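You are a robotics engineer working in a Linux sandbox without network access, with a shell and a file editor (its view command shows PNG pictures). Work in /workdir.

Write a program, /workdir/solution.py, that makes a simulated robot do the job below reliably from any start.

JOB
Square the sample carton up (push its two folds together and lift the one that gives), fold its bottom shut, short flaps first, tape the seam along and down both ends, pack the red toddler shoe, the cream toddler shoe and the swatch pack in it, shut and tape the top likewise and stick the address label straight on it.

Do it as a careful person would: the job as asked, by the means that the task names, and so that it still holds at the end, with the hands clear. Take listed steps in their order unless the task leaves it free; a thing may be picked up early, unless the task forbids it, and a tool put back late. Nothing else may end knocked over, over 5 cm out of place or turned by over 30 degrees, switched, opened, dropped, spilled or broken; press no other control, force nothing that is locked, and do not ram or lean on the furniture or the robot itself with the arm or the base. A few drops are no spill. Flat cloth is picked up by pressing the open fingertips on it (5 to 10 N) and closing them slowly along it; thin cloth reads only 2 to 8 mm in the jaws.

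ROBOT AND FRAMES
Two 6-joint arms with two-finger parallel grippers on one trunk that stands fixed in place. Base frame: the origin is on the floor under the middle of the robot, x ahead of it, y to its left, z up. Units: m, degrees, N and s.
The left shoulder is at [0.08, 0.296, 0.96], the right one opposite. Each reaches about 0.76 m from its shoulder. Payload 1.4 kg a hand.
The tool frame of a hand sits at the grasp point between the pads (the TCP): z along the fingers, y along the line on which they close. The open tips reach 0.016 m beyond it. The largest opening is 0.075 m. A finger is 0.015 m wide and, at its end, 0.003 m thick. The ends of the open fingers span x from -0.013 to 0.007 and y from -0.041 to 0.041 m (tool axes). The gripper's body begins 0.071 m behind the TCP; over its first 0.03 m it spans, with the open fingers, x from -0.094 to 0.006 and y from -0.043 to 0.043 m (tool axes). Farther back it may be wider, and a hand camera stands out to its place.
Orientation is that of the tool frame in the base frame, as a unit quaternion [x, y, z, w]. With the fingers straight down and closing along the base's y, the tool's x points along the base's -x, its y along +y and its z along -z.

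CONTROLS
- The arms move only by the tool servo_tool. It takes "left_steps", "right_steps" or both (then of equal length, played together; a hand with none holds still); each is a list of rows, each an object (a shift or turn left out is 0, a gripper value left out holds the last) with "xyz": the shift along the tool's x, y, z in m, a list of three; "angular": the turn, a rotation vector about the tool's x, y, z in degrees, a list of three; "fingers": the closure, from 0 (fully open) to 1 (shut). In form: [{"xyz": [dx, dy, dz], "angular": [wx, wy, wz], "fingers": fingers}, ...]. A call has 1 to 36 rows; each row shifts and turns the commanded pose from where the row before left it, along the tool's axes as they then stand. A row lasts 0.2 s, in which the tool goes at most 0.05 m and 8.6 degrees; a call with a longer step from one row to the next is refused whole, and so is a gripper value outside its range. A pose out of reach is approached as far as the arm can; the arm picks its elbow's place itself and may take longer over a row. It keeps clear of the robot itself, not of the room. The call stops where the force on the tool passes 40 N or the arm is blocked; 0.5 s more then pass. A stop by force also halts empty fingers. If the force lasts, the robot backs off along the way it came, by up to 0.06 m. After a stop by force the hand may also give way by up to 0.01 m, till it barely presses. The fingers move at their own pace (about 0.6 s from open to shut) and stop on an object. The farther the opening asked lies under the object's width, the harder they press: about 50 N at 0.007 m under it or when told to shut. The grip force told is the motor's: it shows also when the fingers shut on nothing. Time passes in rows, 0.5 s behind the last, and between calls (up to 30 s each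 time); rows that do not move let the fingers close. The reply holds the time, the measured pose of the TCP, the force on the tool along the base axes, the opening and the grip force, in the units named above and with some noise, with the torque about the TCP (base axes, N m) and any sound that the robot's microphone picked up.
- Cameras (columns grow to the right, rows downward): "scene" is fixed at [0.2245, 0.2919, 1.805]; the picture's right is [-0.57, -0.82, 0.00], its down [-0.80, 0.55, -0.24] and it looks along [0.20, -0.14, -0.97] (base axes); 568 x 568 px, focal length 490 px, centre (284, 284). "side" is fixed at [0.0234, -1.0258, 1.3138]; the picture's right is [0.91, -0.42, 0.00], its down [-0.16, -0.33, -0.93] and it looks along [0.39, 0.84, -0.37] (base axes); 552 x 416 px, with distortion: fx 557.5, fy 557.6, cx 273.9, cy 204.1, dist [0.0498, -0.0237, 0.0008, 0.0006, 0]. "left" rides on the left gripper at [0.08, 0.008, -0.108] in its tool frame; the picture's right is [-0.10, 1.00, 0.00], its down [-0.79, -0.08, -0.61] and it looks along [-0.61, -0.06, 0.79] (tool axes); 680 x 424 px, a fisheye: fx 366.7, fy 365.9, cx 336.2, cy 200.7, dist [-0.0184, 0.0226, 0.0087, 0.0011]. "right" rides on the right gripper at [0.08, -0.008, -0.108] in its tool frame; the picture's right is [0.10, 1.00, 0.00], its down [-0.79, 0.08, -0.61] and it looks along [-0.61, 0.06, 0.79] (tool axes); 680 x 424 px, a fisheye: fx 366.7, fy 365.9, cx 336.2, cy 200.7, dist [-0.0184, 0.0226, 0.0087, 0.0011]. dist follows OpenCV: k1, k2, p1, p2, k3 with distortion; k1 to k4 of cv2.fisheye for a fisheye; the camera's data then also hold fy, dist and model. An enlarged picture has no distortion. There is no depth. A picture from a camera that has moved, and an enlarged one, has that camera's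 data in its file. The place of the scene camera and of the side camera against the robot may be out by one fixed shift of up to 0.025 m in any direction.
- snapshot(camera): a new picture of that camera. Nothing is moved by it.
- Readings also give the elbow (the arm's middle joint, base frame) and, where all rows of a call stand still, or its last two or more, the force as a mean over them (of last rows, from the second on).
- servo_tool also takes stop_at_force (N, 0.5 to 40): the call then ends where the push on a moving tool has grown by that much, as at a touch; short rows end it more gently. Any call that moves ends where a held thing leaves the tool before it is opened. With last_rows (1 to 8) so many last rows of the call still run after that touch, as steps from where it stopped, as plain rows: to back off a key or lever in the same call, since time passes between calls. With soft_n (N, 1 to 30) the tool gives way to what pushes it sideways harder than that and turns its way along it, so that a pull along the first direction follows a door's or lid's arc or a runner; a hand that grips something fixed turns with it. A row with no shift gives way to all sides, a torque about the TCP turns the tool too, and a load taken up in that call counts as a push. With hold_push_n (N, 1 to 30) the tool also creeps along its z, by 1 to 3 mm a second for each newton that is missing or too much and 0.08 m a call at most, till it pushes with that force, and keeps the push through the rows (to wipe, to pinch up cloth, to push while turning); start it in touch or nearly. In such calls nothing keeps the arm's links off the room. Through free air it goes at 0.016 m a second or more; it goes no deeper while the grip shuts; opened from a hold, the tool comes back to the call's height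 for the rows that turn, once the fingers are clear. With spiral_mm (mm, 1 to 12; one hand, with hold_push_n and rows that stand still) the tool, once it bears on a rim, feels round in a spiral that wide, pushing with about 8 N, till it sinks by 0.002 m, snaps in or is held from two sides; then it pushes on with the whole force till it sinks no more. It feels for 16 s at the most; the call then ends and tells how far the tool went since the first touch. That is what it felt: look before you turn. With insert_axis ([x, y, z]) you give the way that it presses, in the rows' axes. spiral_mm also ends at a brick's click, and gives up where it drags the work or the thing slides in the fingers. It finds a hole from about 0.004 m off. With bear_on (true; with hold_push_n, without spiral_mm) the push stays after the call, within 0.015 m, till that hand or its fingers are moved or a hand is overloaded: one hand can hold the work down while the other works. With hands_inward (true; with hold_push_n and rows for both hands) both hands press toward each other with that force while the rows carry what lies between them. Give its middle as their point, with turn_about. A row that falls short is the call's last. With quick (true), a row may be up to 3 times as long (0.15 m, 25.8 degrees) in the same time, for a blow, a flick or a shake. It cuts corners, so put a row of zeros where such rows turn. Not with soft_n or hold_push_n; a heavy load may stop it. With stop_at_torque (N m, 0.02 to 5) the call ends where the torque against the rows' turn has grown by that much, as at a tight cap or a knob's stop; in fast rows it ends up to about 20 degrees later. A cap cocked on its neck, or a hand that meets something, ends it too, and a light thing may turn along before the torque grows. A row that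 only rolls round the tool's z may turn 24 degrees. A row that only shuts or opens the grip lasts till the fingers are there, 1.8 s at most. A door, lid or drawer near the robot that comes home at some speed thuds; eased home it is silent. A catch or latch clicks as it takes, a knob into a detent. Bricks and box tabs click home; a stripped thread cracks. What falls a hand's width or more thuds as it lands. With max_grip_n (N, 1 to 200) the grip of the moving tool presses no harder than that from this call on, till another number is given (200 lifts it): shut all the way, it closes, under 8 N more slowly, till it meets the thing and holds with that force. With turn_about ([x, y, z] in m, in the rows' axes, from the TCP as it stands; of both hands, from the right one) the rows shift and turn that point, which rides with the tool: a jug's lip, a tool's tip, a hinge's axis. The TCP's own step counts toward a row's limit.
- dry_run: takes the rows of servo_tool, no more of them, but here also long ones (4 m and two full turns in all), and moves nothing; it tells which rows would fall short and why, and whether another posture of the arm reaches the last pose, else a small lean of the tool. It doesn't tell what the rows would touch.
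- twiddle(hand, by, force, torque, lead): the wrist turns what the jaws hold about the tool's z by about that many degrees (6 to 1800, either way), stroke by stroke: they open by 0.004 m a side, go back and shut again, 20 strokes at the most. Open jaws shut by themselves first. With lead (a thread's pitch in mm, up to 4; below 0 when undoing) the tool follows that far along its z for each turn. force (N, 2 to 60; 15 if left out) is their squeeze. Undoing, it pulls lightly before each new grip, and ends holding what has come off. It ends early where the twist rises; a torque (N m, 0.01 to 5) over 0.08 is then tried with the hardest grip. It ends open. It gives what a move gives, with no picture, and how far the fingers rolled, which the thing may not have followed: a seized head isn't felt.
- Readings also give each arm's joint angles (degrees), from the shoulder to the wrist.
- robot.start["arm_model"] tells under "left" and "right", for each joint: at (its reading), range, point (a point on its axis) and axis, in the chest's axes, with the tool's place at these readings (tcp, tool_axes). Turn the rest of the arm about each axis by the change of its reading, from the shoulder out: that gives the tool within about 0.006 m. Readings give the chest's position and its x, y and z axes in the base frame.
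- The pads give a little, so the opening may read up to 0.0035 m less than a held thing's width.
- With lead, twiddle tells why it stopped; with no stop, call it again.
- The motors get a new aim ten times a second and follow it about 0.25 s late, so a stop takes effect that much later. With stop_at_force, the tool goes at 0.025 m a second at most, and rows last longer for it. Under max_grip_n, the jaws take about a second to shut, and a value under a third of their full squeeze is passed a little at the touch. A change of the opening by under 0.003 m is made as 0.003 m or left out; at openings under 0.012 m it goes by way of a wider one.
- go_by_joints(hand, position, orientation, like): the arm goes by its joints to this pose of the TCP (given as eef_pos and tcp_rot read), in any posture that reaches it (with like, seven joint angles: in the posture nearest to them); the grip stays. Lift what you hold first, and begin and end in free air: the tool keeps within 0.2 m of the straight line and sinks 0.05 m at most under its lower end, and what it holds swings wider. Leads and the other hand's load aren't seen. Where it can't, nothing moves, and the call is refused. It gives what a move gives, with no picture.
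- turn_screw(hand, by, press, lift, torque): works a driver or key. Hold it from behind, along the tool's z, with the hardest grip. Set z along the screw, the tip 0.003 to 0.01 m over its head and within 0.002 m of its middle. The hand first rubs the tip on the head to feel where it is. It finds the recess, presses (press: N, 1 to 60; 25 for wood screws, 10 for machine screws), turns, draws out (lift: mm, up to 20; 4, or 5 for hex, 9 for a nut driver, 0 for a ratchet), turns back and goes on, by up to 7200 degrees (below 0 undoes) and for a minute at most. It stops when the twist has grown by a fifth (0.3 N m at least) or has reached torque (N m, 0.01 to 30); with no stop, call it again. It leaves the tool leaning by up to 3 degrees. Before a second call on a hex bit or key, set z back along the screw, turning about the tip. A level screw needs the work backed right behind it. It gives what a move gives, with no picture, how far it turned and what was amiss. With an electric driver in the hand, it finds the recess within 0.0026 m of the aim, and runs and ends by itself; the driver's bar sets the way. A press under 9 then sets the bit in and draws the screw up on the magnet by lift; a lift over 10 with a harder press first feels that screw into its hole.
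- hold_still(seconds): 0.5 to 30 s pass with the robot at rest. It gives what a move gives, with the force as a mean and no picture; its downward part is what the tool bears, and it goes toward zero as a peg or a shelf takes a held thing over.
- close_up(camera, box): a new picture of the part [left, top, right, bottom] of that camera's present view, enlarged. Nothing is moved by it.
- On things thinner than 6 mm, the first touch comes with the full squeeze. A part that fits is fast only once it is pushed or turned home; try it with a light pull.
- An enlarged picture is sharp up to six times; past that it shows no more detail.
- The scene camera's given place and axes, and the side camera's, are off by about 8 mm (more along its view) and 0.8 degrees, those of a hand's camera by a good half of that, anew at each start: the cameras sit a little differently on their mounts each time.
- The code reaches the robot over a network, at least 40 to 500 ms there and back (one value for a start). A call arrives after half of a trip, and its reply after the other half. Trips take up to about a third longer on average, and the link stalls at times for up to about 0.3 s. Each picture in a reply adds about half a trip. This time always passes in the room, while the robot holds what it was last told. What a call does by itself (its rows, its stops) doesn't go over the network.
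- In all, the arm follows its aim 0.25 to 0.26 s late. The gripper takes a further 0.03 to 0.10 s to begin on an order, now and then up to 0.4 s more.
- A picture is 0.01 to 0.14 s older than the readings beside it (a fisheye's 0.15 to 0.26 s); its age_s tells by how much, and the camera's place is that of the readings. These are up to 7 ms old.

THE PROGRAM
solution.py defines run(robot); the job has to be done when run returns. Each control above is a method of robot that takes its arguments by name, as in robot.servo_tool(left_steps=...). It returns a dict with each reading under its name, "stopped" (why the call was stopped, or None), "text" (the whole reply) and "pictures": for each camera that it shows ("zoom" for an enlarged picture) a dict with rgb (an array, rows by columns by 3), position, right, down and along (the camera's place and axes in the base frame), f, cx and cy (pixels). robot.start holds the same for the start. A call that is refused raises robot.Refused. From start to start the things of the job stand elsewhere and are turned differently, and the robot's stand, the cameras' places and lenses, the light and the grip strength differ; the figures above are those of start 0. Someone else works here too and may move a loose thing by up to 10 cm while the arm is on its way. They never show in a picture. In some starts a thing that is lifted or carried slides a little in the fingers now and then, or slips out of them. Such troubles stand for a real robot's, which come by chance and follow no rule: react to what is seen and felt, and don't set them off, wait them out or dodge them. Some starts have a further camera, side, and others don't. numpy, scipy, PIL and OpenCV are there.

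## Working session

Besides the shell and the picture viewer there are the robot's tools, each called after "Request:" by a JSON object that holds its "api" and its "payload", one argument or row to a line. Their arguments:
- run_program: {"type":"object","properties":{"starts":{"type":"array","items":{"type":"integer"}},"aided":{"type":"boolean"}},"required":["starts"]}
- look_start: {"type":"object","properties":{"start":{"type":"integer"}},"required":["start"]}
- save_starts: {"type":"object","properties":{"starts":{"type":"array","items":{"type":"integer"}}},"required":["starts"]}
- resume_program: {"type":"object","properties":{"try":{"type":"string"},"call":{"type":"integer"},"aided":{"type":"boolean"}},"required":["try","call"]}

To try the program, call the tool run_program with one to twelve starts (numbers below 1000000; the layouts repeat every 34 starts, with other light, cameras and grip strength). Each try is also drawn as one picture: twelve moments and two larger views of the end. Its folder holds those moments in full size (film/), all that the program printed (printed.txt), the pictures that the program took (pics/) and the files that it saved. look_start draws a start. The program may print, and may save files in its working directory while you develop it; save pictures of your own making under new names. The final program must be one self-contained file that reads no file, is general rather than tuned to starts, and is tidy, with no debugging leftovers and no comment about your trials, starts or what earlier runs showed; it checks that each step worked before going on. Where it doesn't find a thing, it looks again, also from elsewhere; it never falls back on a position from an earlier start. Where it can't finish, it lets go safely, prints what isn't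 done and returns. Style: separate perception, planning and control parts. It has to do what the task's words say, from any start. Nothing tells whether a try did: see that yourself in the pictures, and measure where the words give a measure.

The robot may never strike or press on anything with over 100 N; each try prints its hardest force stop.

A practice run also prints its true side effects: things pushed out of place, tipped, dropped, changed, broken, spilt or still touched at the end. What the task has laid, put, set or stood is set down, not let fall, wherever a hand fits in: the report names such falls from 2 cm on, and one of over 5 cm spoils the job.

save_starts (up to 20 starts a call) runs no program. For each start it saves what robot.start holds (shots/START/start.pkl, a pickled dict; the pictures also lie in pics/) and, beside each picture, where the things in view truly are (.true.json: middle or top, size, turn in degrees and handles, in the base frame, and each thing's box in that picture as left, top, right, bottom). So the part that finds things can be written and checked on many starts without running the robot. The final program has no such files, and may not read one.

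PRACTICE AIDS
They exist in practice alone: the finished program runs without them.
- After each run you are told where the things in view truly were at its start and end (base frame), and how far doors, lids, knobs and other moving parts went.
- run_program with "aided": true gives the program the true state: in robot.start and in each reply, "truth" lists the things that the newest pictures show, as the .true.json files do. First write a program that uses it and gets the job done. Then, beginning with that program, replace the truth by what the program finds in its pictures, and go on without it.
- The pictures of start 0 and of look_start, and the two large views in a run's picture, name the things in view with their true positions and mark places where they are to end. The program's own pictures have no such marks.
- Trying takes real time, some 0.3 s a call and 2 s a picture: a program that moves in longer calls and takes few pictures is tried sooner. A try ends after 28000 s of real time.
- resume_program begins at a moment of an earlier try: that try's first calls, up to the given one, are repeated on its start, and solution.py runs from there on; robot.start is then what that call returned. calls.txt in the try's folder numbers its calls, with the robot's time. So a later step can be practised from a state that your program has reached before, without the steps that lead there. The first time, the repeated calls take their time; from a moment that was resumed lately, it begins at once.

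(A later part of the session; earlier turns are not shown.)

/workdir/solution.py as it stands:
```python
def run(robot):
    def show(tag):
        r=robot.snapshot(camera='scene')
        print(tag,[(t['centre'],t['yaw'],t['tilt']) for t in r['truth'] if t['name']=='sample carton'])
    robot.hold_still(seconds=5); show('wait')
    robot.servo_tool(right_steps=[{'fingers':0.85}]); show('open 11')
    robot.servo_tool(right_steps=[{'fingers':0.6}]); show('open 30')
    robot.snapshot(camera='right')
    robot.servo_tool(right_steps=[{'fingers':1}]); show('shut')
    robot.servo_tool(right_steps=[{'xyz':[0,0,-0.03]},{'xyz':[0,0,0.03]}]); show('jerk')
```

```bash
cd /workdir && cat src/[a-e]_*.py > solution.py && wc -l src/*.py solution.py && diff -r src bak/src_c19a; cat /tmp/fake_before.txt | tail -50; cat /tmp/bash_jobs.1000/8da8a307a3d9/rc
```

```text
   406 src/a_geometry.py
   585 src/b_perception.py
   865 src/c_planning.py
   207 src/d_control.py
   823 src/e_job.py
  2886 solution.py
  5772 total
0 cpu 40 calls 354 t 1243 5: [room -27 12] [room -27 17]
1 cpu 36 calls 349 t 1219 15: [high lab 1.10]
2 cpu 50 calls 363 t 1262 3: [strain 1.1] 9: [room -46 28] [room -46 29] [room -33 28]
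3 cpu 42 calls 369 t 1275 
4 cpu 43 calls 376 t 1290 5: [room -24 66] [room -24 69] [room -20 66] 9: [room -48 28] [room -48 28] [room -29 28]
5 cpu 45 calls 348 t 1219 3: [strain 1.0] 5: [room -23 77] [room -23 78] 9: [room -22 60] [room -22 65]
6 cpu 43 calls 382 t 1310 
7 cpu 38 calls 357 t 1245 5: [room -31 115] [room -33 115] [room -25 114] 9: [room -47 92] [room -47 98] [room -43 92]
8 cpu 72 calls 355 t 1252 15: [strain 1.3] [high lab 1.06]
9 cpu 44 calls 363 t 1267 9: [room -33 35] [room -33 37] [room -20 35] 15: [high lab 1.06]
10 cpu 43 calls 371 t 1287 15: [high lab 1.07]
11 cpu 40 calls 344 t 1215 8: [high swa 1.06] 9: [room -42 31] [room -42 34] [room -29 31]
12 cpu 39 calls 342 t 1205 
13 cpu 40 calls 368 t 1280 
14 cpu 44 calls 348 t 1216 3: [strain 1.1] 9: [room -36 51] [room -36 51]
15 cpu 66 calls 363 t 1245 15: [strain 1.0]
16 cpu 46 calls 348 t 1217 14: [strain 1.4]
17 cpu 37 calls 357 t 1243 9: [room -29 60] [room -29 61]
18 cpu 38 calls 355 t 1233 9: [room -34 34] [room -34 34]
19 cpu 38 calls 371 t 1275 
20 cpu 58 calls 371 t 1293 5: [room -25 57] [room -25 56] 9: [room -47 4] [room -46 8] [room -28 8] 15: [high lab 1.02]
21 cpu 37 calls 350 t 1217 14: [room 22 -9]
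22 cpu 42 calls 358 t 1249 
23 cpu 41 calls 348 t 1224 3: [strain 1.0] 9: [room -48 42] [room -48 44] [room -36 42]
24 cpu 38 calls 354 t 1238 
25 cpu 45 calls 377 t 1292 9: [room -43 36] [room -44 36] [room -31 36]
26 cpu 38 calls 355 t 1245 
27 cpu 48 calls 370 t 1296 cat: /tmp/bash_jobs.1000/8da8a307a3d9/rc: No such file or directory
```

```bash
cd /workdir && cat src/c_planning.py
```

```text
# ======================================================================================================
# PLANNING
# ======================================================================================================

# --- Room for the arms ---

FINGER_BALLS = np.array([(x, side * y, z, radius) for x, y, z, radius in (
    (-0.003, 0, 0.008, 0.005), (0, 0.002, -0.02, 0.006), (-0.035, 0.003, -0.02, 0.006),
    (-0.002, 0.008, -0.055, 0.01), (-0.065, 0.008, -0.055, 0.01)) for side in (1, -1)])
HAND_BALLS = np.array([(x, y, -0.087, 0.016) for x in (-0.08, -0.044, -0.008) for y in (-0.029, 0.029)]
                      + [(-0.044, 0, -0.13, 0.033), (-0.044, 0, -0.17, 0.04), (0.04, 0, -0.122, 0.012), (0.092, 0, -0.124, 0.024)])
LINK_RADII = (0.038, 0.048, 0.042, 0.04, 0.044, 0.075, 0.05, 0.05, 0.045, 0.042, 0.042)
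NO_BALLS = np.zeros((0, 4))
TRUNK = Box(np.array([0, 0, 0.66]), EYE, (0.165, 0.435, 0.205))
MAST = Box(np.array([-0.06, 0, 1.3]), EYE, (0.056, 0.056, 0.5))
ROUND_TRUNK = replace(TRUNK, half=(0.185, 0.45, 0.225))
SHOULDERS = np.array([(0.08, 0.3 * side, z, 0.064) for side in (1, -1) for z in (0.88, 0.92, 0.96)])
UNSEEN_THINGS = Box(np.array([0.55, 0, TABLE]), EYE, (0.35, 0.7, 0.08))
JOINT_MARGIN, CLEARANCE = 7, 0.014
FINGERS_DOWN = np.array([[0, -1, 0], [-1, 0, 0], [0, 0, -1.0]])


def arm_balls(hand, joints, opening, load=NO_BALLS):
    """Balls (x, y, z, radius) round an arm, from its fingertips to its shoulder, and round what it holds."""
    tcp, axes, elbow, forearm_end = forward(hand, joints)
    local = np.vstack([FINGER_BALLS, HAND_BALLS, load])
    spread = np.r_[np.resize((0.5, -0.5), len(FINGER_BALLS)), np.zeros(len(local) - len(FINGER_BALLS))][:, None] * LEFTWARD
    tool = tcp[..., None, :] + (local[:, :3] + np.asarray(opening)[..., None, None] * spread) @ np.swapaxes(axes, -1, -2)
    wrist, swing = tcp - axes @ WRIST_TO_TCP, turn(UP, -SIDE[hand] * np.asarray(joints)[..., 0])[..., 1]
    links = [wrist + np.cross(wrist - forearm_end, swing) * 0.73]
    links += [elbow + (forearm_end - elbow) * share + np.cross(forearm_end - elbow, swing) * bulge
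              for share, bulge in ((1, 0), (0.8, 0.03), (0.6, 0.06), (0.4, 0.07), (0.19, 0.11), (0, 0))]
    links += [elbow + (arm_base(hand) - elbow) * share for share in (0.25, 0.5, 0.75, 1)]
    centres = np.concatenate([tool, np.stack(links, -2)], -2)
    return np.concatenate([centres, np.broadcast_to(np.r_[local[:, 3], LINK_RADII], centres.shape[:-1])[..., None]], -1)


def balls_at(hand, aims):
    joints, _ = inverse(hand, np.array([aim.tcp for aim in aims]), np.array([aim.axes for aim in aims]))
    return arm_balls(hand, joints, [aim.opening for aim in aims])


def gap_to_boxes(balls, boxes):
    return np.min([(box.distance(balls[..., :3]) - balls[..., 3]).min(-1) for box in boxes] + [np.ones(balls.shape[:-2])], axis=0)


def gap_between(first, second):
    apart = np.linalg.norm(first[..., :, None, :3] - second[..., None, :, :3], axis=-1)
    return (apart - first[..., :, None, 3] - second[..., None, :, 3]).min((-1, -2), initial=1)


def gap_to_robot_and_table(balls):
    outer = balls[..., len(FINGER_BALLS):-9, :]
    return np.min([(outer[..., 2] - outer[..., 3]).min(-1) - TABLE, gap_to_boxes(balls[..., :-9, :], [TRUNK]), gap_to_boxes(balls, [MAST]),
                   gap_between(balls[..., :-8, :], SHOULDERS), gap_between(balls[..., :-9, :], balls[..., -4:, :]) - 0.015], axis=0)


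@dataclass
class Bench:
    """What stands on the table, the table's front edge as (slope, offset), and how deep its middle is free."""
    edge: tuple
    things: dict
    depth: float = 0.42

    def beyond_edge(self, points):
        return points[..., 0] - np.polyval(self.edge, points[..., 1])

    def boxes(self, *but):
        slope, offset = self.edge
        back = Placed(np.array([offset, 0, TABLE]), -heading_of((1, slope))).block((self.depth, 1), (-0.3, 0.1), 0, 0.15)
        return [back] + [box for name, thing in self.things.items() if name not in but for box in thing.boxes()]

    def room_for(self, carton):
        """How far the carton keeps from the other things, and its footing from the table's edge."""
        flat = isinstance(carton, FlatCarton)
        length, width = (carton.HALF, HEIGHT / 2) if flat else (LENGTH / 2, HEIGHT / 2 if carton.lying else WIDTH / 2)
        footing = carton.block((-length, length), (-width, width), 0, 0).corners()
        width += FLAP * (flat or carton.lying)
        outline = edge_points([carton.block((-length, length), (-width, width), 0.02, 0.02)])
        return [self.beyond_edge(footing).min(), min(box.distance(outline).min() for box in self.boxes()) + (0.006 if flat else -0.01)]


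@dataclass
class Stroke:
    """The phases of a piece of work, each with the hands' paths.

    All of a hand but its first `bare` balls keeps off the boxes of the `work`, with a margin that is smaller by `snug`.
    """
    phases: dict
    work: list = ()
    bare: int = len(FINGER_BALLS)
    snug: float = 0.0
    load: np.ndarray = field(default_factory=NO_BALLS.copy)
    gaps: list = ()
    result: object = None
    place: object = None
    strain: float = 0.0
    cost: float = 0.0

    @property
    def sound(self):
        return self.strain < 0.8

    def reaches(self, *names):
        """Whether these phases keep clear of the arms' limits."""
        return all(inverse(hand, aim.tcp, aim.axes)[1] > 2 for name in names for hand, path in self.phases[name].items() for aim in path)

    def tracks(self):
        """Each hand's aims through all phases, in step."""
        tracks = {hand: [] for paths in self.phases.values() for hand in paths}
        for paths in self.phases.values():
            count = max(len(path) for path in paths.values())
            for hand, track in tracks.items():
                path = paths.get(hand) or track[-1:] or next(later[hand][:1] for later in self.phases.values() if hand in later)
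                track += path + path[-1:] * (count - len(path))
        return tracks

    def strains(self, boxes):
        """For each aim and each limit: 0 while the margin is kept, 1 at the limit."""
        slacks, gaps, arms = [], [self.gaps], []
        for hand, track in self.tracks().items():
            joints, slack = inverse(hand, np.array([aim.tcp for aim in track]), np.array([aim.axes for aim in track]))
            balls = arm_balls(hand, joints, [aim.opening for aim in track], self.load if hand == 'left' else NO_BALLS)
            own = np.concatenate([balls[:, :len(FINGER_BALLS) + len(HAND_BALLS)], balls[:, -len(LINK_RADII):]], axis=1)
            slacks.append(slack)
            gaps += [gap_to_boxes(own, boxes), gap_to_boxes(own[:, self.bare:], self.work) + self.snug, gap_to_robot_and_table(own)]
            arms.append(balls)
        if len(arms) == 2:
            gaps.append(gap_between(*arms) - 0.004)
        return np.concatenate([1 - np.concatenate(slacks) / JOINT_MARGIN, 1 - np.concatenate(gaps) / CLEARANCE]).clip(0)


def tune(build, place, bench, movable=False, but=(), **ranges):
    """The stroke build(place, **values) that best keeps its margins.

    Each range is (low, liked, high) or (low, liked, high, weight). With `movable`, the place is sought too.
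    """
    if movable:
        ranges.update(dx=(-0.15, 0, 0.15), dy=(-0.15, 0, 0.15), turned=(-50, 0, 50))
    low, liked, high, weight = np.array([(*span, 1)[:4] for span in ranges.values()], float).T
    boxes = bench.boxes(*but)

    def stroke_for(x):
        values = dict(zip(ranges, low + x * (high - low)))
        spot = place.moved(values.pop('dx'), values.pop('dy'), values.pop('turned')) if movable else place
        stroke = build(spot, **values)
        return replace(stroke, place=spot, gaps=[*stroke.gaps, *(bench.room_for(spot) if movable else ())])

    start = np.clip((liked - low) / (high - low), 0.005, 0.995)
    best = least_squares(lambda x: np.r_[stroke_for(x).strains(boxes), weight * (x - start)], start,
                         bounds=(0, 1), max_nfev=22, ftol=0.01, xtol=0.002)
    stroke = stroke_for(best.x)
    return replace(stroke, strain=stroke.strains(boxes).max(), cost=best.cost)


def cheapest(strokes):
    return min(strokes, key=lambda stroke: stroke.cost)


def best_place(plan, carton, bench):
    """Where the carton should stand for a plan and can be brought to, with the stroke that goes with it."""
    def rated(heading, ahead=0.0):
        stroke = plan(carton.moved(ahead, 0, wrap(heading - carton.heading)), bench, movable=True)
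        way = np.r_[(stroke.place.centre - carton.centre)[:2], stroke.place.heading - carton.heading]
        rooms = np.array([bench.room_for(carton.moved(*way * share))[1] for share in np.linspace(0, 1, 7)])
        squeeze = max(min(rooms[0], CLEARANCE) - rooms.min(), 0) / CLEARANCE
        return replace(stroke, cost=stroke.cost + np.sum((way / (0.3, 0.3, 70)) ** 2) + 3 * squeeze ** 2)

    best = cheapest(map(rated, (np.clip(carton.heading, -100, -80), -115, -62)))
    for ahead, heading in itertools.product((0.02, -0.03), (-80, -103, -70)):
        if best.strain > 0.6:
            best = cheapest([best, rated(heading, ahead)])
    return best


def find_route(hand, start, goal, opening, load, boxes, other):
    """A way in joint angles that keeps off the boxes and the other arm's balls, and by how much it fails to."""
    shares = np.linspace(0, 1, 31)
    blend = np.array([np.interp(shares, (0, 1 / 3, 2 / 3, 1), row) for row in np.eye(4)]).T
    reach = np.array([1, 1, 0.8, 0.6, 0.5, 0.4])

    def gaps(joints):
        balls = arm_balls(hand, joints, opening, load)
        return np.min([gap_to_boxes(balls[..., :-4, :], boxes), gap_between(balls, other), gap_to_robot_and_table(balls),
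                       balls[..., 0, 2] - TABLE, np.linalg.norm((balls[..., -10, :3] - arm_base(hand))[..., :2], axis=-1) - 0.08], axis=0)

    ends = gaps(np.array([start, goal])) - 0.002

    def rate(knots):
        ways = blend @ knots
        away = [np.linalg.norm((ways - end) * reach, axis=-1) for end in (start, goal)]
        found, tcps = gaps(ways), forward(hand, ways)[0]
        lack = (np.minimum(np.minimum(ends[0] + away[0] / 1500, ends[1] + away[1] / 1500), 0.025) - found).clip(0)
        length = np.linalg.norm(np.diff(knots, axis=1) * reach, axis=(1, 2)) + 200 * np.linalg.norm(np.diff(tcps, axis=1), axis=-1).sum(-1)
        return (lack * (1000 + 3e5 * lack)).sum(-1) + length, lack.max(-1), (min(0.004, *ends) - found.min(-1)).clip(0)

    random = np.random.default_rng(0)
    straight = np.linspace(start, goal, 4)
    tcps, axes, _, _ = forward(hand, straight)
    tries = np.repeat(straight[None], 7, axis=0)
    tries[1:, 1:3] = [inverse(hand, np.linspace(tcps[0], tcps[3], 4) + UP * lift, axes)[0][1:3] for lift in np.linspace(0, 0.2, 6)]
    for spread in (12, 25, 40, 12, 40, 25, 12, 6, 25, 12, 6, 3, 0):
        tries[1:, 1:3] = tries[1:, 1:3].clip(JOINT_LOW + (30, 50, 5, 5, 5, 5), JOINT_HIGH - (60, 5, 5, 5, 5, 5))
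        costs, lacks, fails = rate(tries)
        best = costs.argmin()
        if lacks[best] < 0.004 and len(tries) == 7 or not spread:
            return blend @ tries[best], fails[best]
        tries = straight + (tries[best] - straight) * np.r_[1, random.uniform(0.6, 1.1, 29)][:, None, None]
        tries[1:, 1:3] += spread * (random.normal(size=(29, 1, 6)) + random.normal(size=(29, 2, 6)) / 2) * random.uniform(size=(29, 1, 6))


def aim_of(hand, joints, like):
    tcp, axes, _, _ = forward(hand, joints)
    return replace(like, point=tcp + axes @ like.at, axes=axes)


def aside(hand, swing):
    """The hand drawn back beside its shoulder, swung outward by so much."""
    return aim_of(hand, np.array([-swing, -8, 100, 76, 90, -40]), Aim(ZERO, EYE))


def hand_axes(place, hand, pitch=0.0, lean=0.0, roll=0.0):
    """Fingers down at the work: pitched away from the robot, the hand leant to its own side, its camera rolled outward."""
    side = SIDE[hand]
    return place.axes @ turn(AHEAD, pitch) @ turn(LEFTWARD, -side * lean) @ yaw(-side * roll) @ FINGERS_DOWN


def both(aim, *keys, hands=tuple(SIDE)):
    return {hand: [aim(hand, *key) for key in keys] for hand in hands}


def of_hand(hand, left, right):
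    return left if hand == 'left' else right


# --- Looking with the hands ---

def line_of_sight(distance):
    return np.array([0.08, 0, -0.108]) + distance * np.array([-0.42, 0, 0.91])


def plan_peek(spot, bench, work):
    """The nearer hand's camera looks down on a spot of the table."""
    hand = 'left' if spot[1] > 0 else 'right'

    def build(place, distance, **angles):
        aim = Aim(place.centre, hand_axes(place, hand, **angles), FULL_OPENING, at=line_of_sight(distance))
        return Stroke({'come': {hand: [aim]}}, [UNSEEN_THINGS, *work], 0)

    return tune(build, Placed(at_height(spot, TABLE), -90), bench, distance=(0.28, 0.42, 0.48), pitch=(-20, 0, 40), lean=(-30, 0, 30))


def plan_sight(flat, bench, pitch, lean, roll):
    """Both hands' cameras look at the flat carton."""
    def build(place, distance, apart, nearer, **angles):
        def aim(hand):
            axes = hand_axes(place, hand, *(angles[f'{hand}_{name}'] for name in ('pitch', 'lean', 'roll')))
            return Aim(place.spot(-SIDE[hand] * apart, -nearer, TABLE), axes, FULL_OPENING, at=line_of_sight(distance))

        return Stroke({'come': both(aim, ())},
                      [place.block((-0.5, 0.5), (-0.3, 0.3), 0, 0.08), place.block((-0.012, 0.012), (-1, 1), 0, 1), ROUND_TRUNK], 0)

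    angles = {f'{hand}_{name}': (angle - 25, angle, angle + 25, 2) for hand in SIDE
              for name, angle in (('pitch', pitch), ('lean', lean), ('roll', roll))}
    return tune(build, Placed(flat.centre, -90), bench, distance=(0.24, 0.32, 0.36), apart=(0, 0.04, 0.12), nearer=(-0.06, 0, 0.1), **angles)


# --- The flat carton ---

def plan_drag(carton, bench, goal):
    """Two fingertips press a carton flat that is not yet square, and slide it toward the goal."""
    top = edge_points(carton.boxes())[:, 2].max() - TABLE

    def build(flat, share, line, apart, nearer, pitch, lean):
        def state(part):
            return flat.moved(*(goal.centre - flat.centre)[:2] * part * share, (goal.heading - flat.heading) * part * share)

        def aim(hand, part, height, force):
            grip = Placed(state(part).centre, line + state(part).heading - state(0.5).heading)
            axes = hand_axes(Placed(ZERO, -90), hand, pitch, lean)
            return Aim(grip.spot(-SIDE[hand] * apart, -nearer, TABLE + height), axes, push=-UP * force)

        phases = {'come': both(aim, (0, top + 0.085, 0), (0, top + 0.011, 0)),
                  'pull': both(aim, *[(0, height, 3) for height in np.arange(0.011, top, 0.013)[::-1]],
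                               *[(min(part / 6, 1), 0.011, 3) for part in range(1, 10)]),
                  'go': both(aim, (1, top + 0.08, 0))}
        return Stroke(phases, result=state(1))

    return tune(build, carton.flattened(), bench, share=(0.3, 1, 1, 3), line=(-130, -90, -50), apart=(0.07, 0.11, 0.115),
< truncated lines 291-627 >
...@ turn(LEFTWARD, -tilt) @ yaw(roll) @ np.diag([-1.0, 1, -1])
        return Hold(-tool.T @ point, tool.T)

    @property
    def grip(self):
        """The point of the thing that lies between the pads."""
        return -self.middle @ self.axes

    def pose(self, tcp, axes):
        """The thing's middle and axes at this pose of the tool."""
        return tcp + axes @ self.middle, axes @ self.axes

    def bearing(self, thing, share):
        return {'weight': thing.WEIGHT * share, 'weight_at': self.middle + self.axes @ thing.WEIGHT_AT}

    def balls(self, balls):
        balls = np.array(balls, float)
        return np.column_stack([self.middle + balls[:, :3] @ self.axes.T, balls[:, 3]])

    def aim(self, point, axes, of=ZERO, **more):
        """The aim that brings the thing's point `of` there and gives the thing these axes."""
        return Aim(point, axes @ self.axes.T, at=self.middle + self.axes @ of, **more)


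GUN_BALLS = [(*Gun.ROLL, 0.06), (*Gun.ROLLER + (0, 0, 0.016), 0.014), (*Gun.ROLLER - (0, 0, 0.016), 0.014),
             (0.105, -0.025, 0, 0.032), (-0.14, Gun.HANDLE[1], 0, 0.02), (-0.1, Gun.HANDLE[1], 0, 0.02)]


def gun_aim(tilt, point, axes, of=ZERO, borne=1.0, **more):
    hold = Hold.at(Gun.GRIP, tilt)
    return hold.aim(point, axes, of, **hold.bearing(Gun, borne), **more)


def gun_phases(gun, tilt):
    def aim(up, borne=0.0, opening=0.055):
        return gun_aim(tilt, gun.point(ZERO) + UP * up, gun.axes, borne=borne, opening=opening)

    return {'reach': {'left': [aim(0.1), aim(0.05)]}, 'grasp': {'left': [aim(0)]}, 'lift': {'left': [aim(0.014, 1, 0), aim(0.07, 1, 0)]}}


def plan_carry_gun(carton, bench, home, rolled, movable):
    """The gun is taken by its handle, rolled by so much and set down as near to its home as the arm allows."""
    gun = bench.things['gun']
    deeper = replace(bench, depth=max(bench.depth, bench.beyond_edge(edge_points(gun.handle())).max() + 0.03))

    def build(carton, flip, grip, short, tilt, lean, goal_x, goal_y, goal_turn):
        after = replace(home.moved(goal_x, goal_y, goal_turn), cant=gun.cant + rolled, pitch=0 if rolled else gun.pitch)
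        hold = Hold.at((grip, Gun.HANDLE[1], 0) + turn(AHEAD, lean - gun.cant) @ UP * short, tilt, lean - gun.cant, flip)

        def aim(gun, up, borne=0.0, opening=0.0, back=0.0):
            held = hold.aim(gun.point(hold.grip) + UP * up, gun.frame, hold.grip, opening=opening, **hold.bearing(Gun, borne))
            return held.shifted(-held.axes[:, 2] * back)

        phases = {'reach': [aim(gun, 0.03, 0, 0.06, 0.09), aim(gun, 0.006, 0, 0.06, 0.05)],
                  'grasp': [aim(gun, 0, 0, 0.06)],
                  'lift': [aim(gun, 0.016, 1, back=3 * short), aim(gun, 0.07, 1, back=3 * short)],
                  'over': [aim(after, 0.07, 1)],
                  'lay': [aim(after, 0.01, 1), aim(after, 0)],
                  'go': [aim(after, 0, 0, 0.06), aim(after, 0.004, 0, 0.06, 0.05), aim(after, 0.03, 0, 0.06, 0.09)]}
        lowest, outline = balls_at('left', phases['grasp'] + phases['go'][:1]), edge_points(after.boxes(), 2)
        closing = balls_at('left', [aim(gun, 0, 0, opening) for opening in (0.06, 0.04, 0.025)])
        gaps = [*(lowest[..., 2].min(-1) - TABLE + 0.012), *(gap_to_boxes(closing, gun.boxes()[1:] + gun.plate()) + 0.006 * (not gun.cant)),
                min(box.distance(outline).min() for box in bench.boxes('gun') + carton.boxes()), bench.beyond_edge(after.centre) - 0.08]
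        return Stroke({name: {'left': path} for name, path in phases.items()}, carton.boxes(), 0, load=hold.balls(GUN_BALLS),
                      gaps=gaps, result=after)

    return cheapest(tune(partial(build, flip=flip), carton, deeper, movable, ['gun'], grip=(-0.105, -0.08 if gun.cant else -0.066, -0.056),
                         short=(0, 0, 0.022 if gun.pitch else 0.01), tilt=(-50, 20, 60), lean=(-70, 0, 70, 3),
                         goal_x=(-0.15, 0, 0.1), goal_y=(-0.1, 0, 0.15), goal_turn=(-150, 0, 150, 2)) for flip in (0, 180))


def plan_fetch_gun(carton, bench, home, movable=False):
    """A fallen gun is brought home. If the arm has room, it is rolled so far that it topples onto the next rest toward its proper side."""
    gun = bench.things['gun']
    plain = plan_carry_gun(carton, bench, home, 0, movable)
    if not gun.cant:
        return plain
    rolling = plan_carry_gun(carton, bench, home, {90: -62, 180: 86, 270: 62}[gun.cant], movable)
    return rolling if rolling.sound or plain.result.is_like(gun) else plain


def tape_phases(carton, tilt, top_angle, leg_angle, lean, along):
    """The right hand holds the flaps down; the roller runs from past the seam's middle to the left end and down the wall."""
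    out = -carton.along

    def holder(up, opening, force, against=0):
        return Aim(carton.spot(along, 0, carton.top + up), hand_axes(carton, 'right', 0, lean, 90), opening, out * against - UP * force)

    def roller(run, up, angle, push=ZERO):
        c, s = cos_sin(angle)
        head, side = -UP * c - out * s, UP * s - out * c
        against_drift = np.interp(run, (-0.02, 0.045, 0.117, 0.12), (0.004, 0.007, 0.003, -0.005))
        point = carton.spot(-run, against_drift, carton.top + up)
        return gun_aim(tilt, point, np.column_stack([head, side, np.cross(head, side)]), Gun.ROLLER, push=push)

    radius = Gun.ROLLER_RADIUS
    wall = LENGTH / 2 + BOARD + radius
    return {'come': {'right': [holder(0.09, FULL_OPENING, 0), holder(0.055, FULL_OPENING, 0)]},
            'hold': {'right': [holder(0.03, FULL_OPENING, 0), holder(0.015, 0.064, 7), holder(0.002, 0.056, 15)]},
            'over': {'left': [roller(0.03, 0.07, top_angle + 4), roller(-0.02, 0.035, top_angle)]},
            'press': {'left': [roller(-0.02, radius, top_angle), roller(-0.02, radius, top_angle, -UP * 10)]},
            'seam': {'left': [roller(0.045, radius, top_angle, -UP * 10)]},
            'end': {'left': [roller(0.117, radius, top_angle, -UP * 10)]},
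            'round': {'left': [roller(0.117, radius + 0.002, top_angle), roller(wall + 0.024, radius + 0.002, leg_angle),
                               roller(wall + 0.024, -0.003, leg_angle)]},
            'lean': {'left': [roller(wall, -0.003, leg_angle, -out * force) for force in (0, 8)],
                     'right': [holder(0.002, 0.056, 15), holder(0.002, 0.056, 17, 5)]},
            'leg': {'left': [roller(wall, -depth, leg_angle, -out * 8) for depth in (0.016, 0.03, 0.044, 0.057)]},
            'ease': {'left': [roller(wall, -0.057, leg_angle)], 'right': [holder(0.002, 0.056, 15)]},
            'cut': {'left': [roller(wall + 0.02, -0.057, leg_angle), roller(0.26, -0.04, leg_angle + 6)]},
            'go': {'left': [roller(0.25, 0.03, leg_angle + 8)]},
            'release': {'right': [holder(0.002, 0.056, 0), holder(0.05, 0.056, 0)]}}


def plan_tape(carton, bench, movable=False):
    """Its result is the fingers' tilt on the gun, and the maker of the taping phases for any tilt."""
    def build(carton, tilt, **values):
        maker = partial(tape_phases, carton, **values)
        *taping, release = maker(tilt).items()
        phases = dict([*taping, *gun_phases(bench.things['gun'], tilt).items(), release])
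        return Stroke(phases, replace(carton, upper=SHUT).boxes(), load=Hold.at(Gun.GRIP, tilt).balls(GUN_BALLS), result=(tilt, maker))

    return tune(build, carton, bench, movable, ['gun'], tilt=(18, 21, 38, 2), top_angle=(42, 62, 76), leg_angle=(45, 62, 76),
                lean=(20, 38, 48), along=(0.07, 0.085, 0.1))


# --- Packing ---

def plan_draw_near(carton, bench, name):
    """The left fingertips press on a thing that lies too far off to be gripped, and slide it toward the shoulder."""
    outward = heading_of(bench.things[name].centre - arm_base('left'))

    def build(thing, pitch, way, heading):
        pull = -yaw(outward + heading) @ AHEAD
        after, (along, height) = thing.moved(*pull[:2] * way), thing.DRAWN_AT

        def aim(place, up, push=ZERO):
            return Aim(place.spot(along, 0, TABLE + height + up), hand_axes(Placed(ZERO, outward - 90), 'left', pitch, 0, 90), push=push)

        phases = {'come': [aim(thing, 0.09), aim(thing, 0.045)],
                  'work': [aim(thing, 0), aim(thing, 0, -UP * 4), aim(after, 0, pull * 2.5 - UP * 4), aim(after, 0), aim(after, 0.09)]}
        room = min(box.distance(edge_points(after.boxes())).min() for box in bench.boxes(name) + carton.boxes())
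        return Stroke({phase: {'left': path} for phase, path in phases.items()}, carton.boxes(), 0, gaps=[room - 0.01])

    return tune(build, bench.things[name], replace(bench, depth=1), but=[name], pitch=(10, 35, 65), way=(0.03, 0.07, 0.09), heading=(-50, 0, 50))


def plan_pack(carton, bench, name, spot, heelward, sway, movable=False):
    """Takes a thing by its sides and sets it down lengthwise in the carton, at spot = (along, across).
    If the hand has to be more upright in there than at the grip, one end lands first and the thing swivels in the jaws."""
    def build(carton, flip, tilt, inner_tilt, lean, grip, level, inset):
        thing = bench.things[name].moved(0, 0, flip)
        length, _, height = thing.SIZE
        hold = Hold.at(np.array([grip * cos_sin(flip)[0], 0, max(0.004, 0.021 - height / 2)]), tilt)
        middle = bench.things[name].spot(0, sway, TABLE + height / 2 + 0.03 * abs(cos_sin(lean)[1]))
        taken = hold.aim(middle, thing.axes @ turn(AHEAD, lean), opening=FULL_OPENING)
        upward = unit(UP - taken.axes[:, 2])

        def inside(up, opening=0.0):
            along = np.interp(up, (0.008, 0.03, 0.06, 0.125, 0.155), spot[0] - np.array([0, 0.004, inset, inset, 0.035]))
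            across = spot[1] * np.interp(up, (0.06, 0.12), (1, 0.3))
            axes = carton.axes @ turn(LEFTWARD, tilt - inner_tilt - np.interp(up, (0.14, 0.2), (0, level)))
            return hold.aim(carton.spot(along, across, TABLE + 2 * BOARD + height / 2 + up), axes, opening=opening)

        clear = 0.205 + length / 2 * abs(cos_sin(tilt - inner_tilt - level)[1])
        phases = {'reach': [taken.shifted(upward * 0.1), taken.shifted(upward * 0.06)],
                  'grasp': [taken.shifted(upward * 0.025), taken],
                  'lift': [taken.shifted(UP * 0.02, opening=0), taken.shifted(upward * 0.1, opening=0)],
                  'over': [inside(clear)],
                  'lower': [inside(up) for up in (0.155, 0.125, 0.095, 0.06, 0.03, 0.008)],
                  'set': [inside(0)],
                  'go': [inside(up, thing.GRIPPED[1] + 0.003) for up in (0.005, 0.03, 0.06, 0.125, 0.155, 0.2)]}
        load = hold.balls([(x, 0, 0, height / 2 + 0.008) for x in np.linspace(-1, 1, 4) * (length / 2 - 0.015)])
        outside, within = np.split(balls_at('left', sum(phases.values(), []))[:, len(FINGER_BALLS):], [6])
        return Stroke({phase: {'left': path} for phase, path in phases.items()}, load=load, result=hold,
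                      gaps=[*gap_to_boxes(outside, [carton.hollow()]), *gap_to_boxes(within, carton.surround()) + 0.006])

    return cheapest(tune(partial(build, flip=flip), carton, bench, movable, [name], tilt=(0, 14, 42, 2), inner_tilt=(3, 20, 32),
                         lean=(-22, 0, 22, 3), grip=np.subtract(bench.things[name].GRIPS, heelward), level=(0, 0, 25),
                         inset=(0.004, 0.022, 0.024)) for flip in (0, 180))


# --- The label ---

PINCH = np.array([-0.003, 0, 0.012])


def label_on(carton, along, across=-0.039, turned=0.0):
    return Label(carton.spot(along, across, carton.top + 0.002), carton.heading + turned)


def press_aim(label, hand, pitch, lean, opening, along, up, force=0):
    return Aim(label.spot(along, 0, label.centre[2] + up), hand_axes(label, hand, pitch, lean, 90), opening, -UP * force, OUTER_CORNER)


def plan_label(carton, bench, bite, movable=False):
    """The right hand pinches `bite` of the label's free end and lays it along the near flap; the left one pins it there.
    A label that is pinched askew twists as it is let go. The result tells where to lay it on a carton so that it ends straight."""
    label = bench.things['label']

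    def build(carton, flip, skew, dip, last_dip, along, pitch, lean):
        lay = partial(label_on, along=along, turned=np.clip(9 * cos_sin(2 * skew)[1] ** 3, -5, 5))
        laid = lay(carton)
        pin = partial(press_aim, laid, 'left', pitch, lean, 0.0, -0.005)

        def pinch(label, dip, back, up, opening=0.0, force=0):
            c, s = cos_sin(dip)
            way = yaw(skew) @ -label.along
            point = label.spot(label.HALF[0] - bite + 0.006 * abs(cos_sin(skew)[1]), 0.026 * cos_sin(skew)[1], label.centre[2] + up)
            return Aim(point - way * back, tool_axes(way * c - UP * s, y=UP * flip), opening, -UP * force, PINCH)

        phases = {'reach': {'right': [pinch(label, dip, 0.028, 0.05, 0.03), pinch(label, dip, 0.03, 0, 0.03)]},
                  'grasp': {'right': [pinch(label, dip, 0, 0, 0.03)]},
                  'lift': {'right': [pinch(label, dip, 0, up).shifted(label.along * out)
                                     for up, out in ((0.015, 0.01), (0.04, 0.025), (0.11, 0.02))]},
                  'over': {'right': [pinch(laid, dip, 0, 0.1)]},
                  'lay': {'right': [pinch(laid, dip, 0, 0.085), pinch(laid, dip, 0, 0.045), pinch(laid, last_dip, 0, 0.022)]},
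                  'touch': {'right': [pinch(laid, last_dip, 0, 0.01), pinch(laid, last_dip, 0, 0.005, force=1.5)]},
                  'near': {'left': [pin(0.06), pin(0.025)]},
                  'pin': {'left': [pin(0), pin(0, 6)]},
                  'go': {'right': [pinch(laid, last_dip, back, up, 0.011) for back, up in ((0, 0.008), (0.035, 0.008), (0.09, 0.05))]},
                  'unpin': {'left': [pin(0), pin(0.04)]}}
        return Stroke(phases, carton.boxes() + label.boxes()[1:], 6, result=lay)

    return cheapest(tune(partial(build, flip=flip), carton, bench, movable, ['label'], skew=skews, dip=(8, 15, 42, 2), last_dip=(20, 30, 42),
                         along=(-0.01, 0, 0.045), pitch=(0, 10, 30), lean=(15, 35, 45))
                    for flip, skews in ((1, (-90, 0, 40)), (1, (-100, -70, -30)), (-1, (-40, 60, 100))))


def plan_press_label(carton, bench, spot, movable=False):
    """Two fingertips dab the label down from its middle to both ends."""
    def build(carton, hand, lean):
        dab = partial(press_aim, label_on(carton, *spot), hand, 0, lean, 0.04)
        return Stroke({'come': {hand: [dab(0, 0.06), dab(0, 0.025)]},
                       'work': {hand: [dab(along, up, force) for along in (0, -0.022, -0.045, 0.022, 0.045)
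                                       for up, force in ((0.015, 0), (0, 0), (0, 8), (0, 8), (0, 0), (0.015, 0))]},
                       'go': {hand: [dab(0.045, 0.06)]}}, carton.boxes(), 6, result=carton)

    return cheapest(tune(partial(build, hand=hand), carton, bench, movable, lean=(10, 30, 48)) for hand in SIDE)
```

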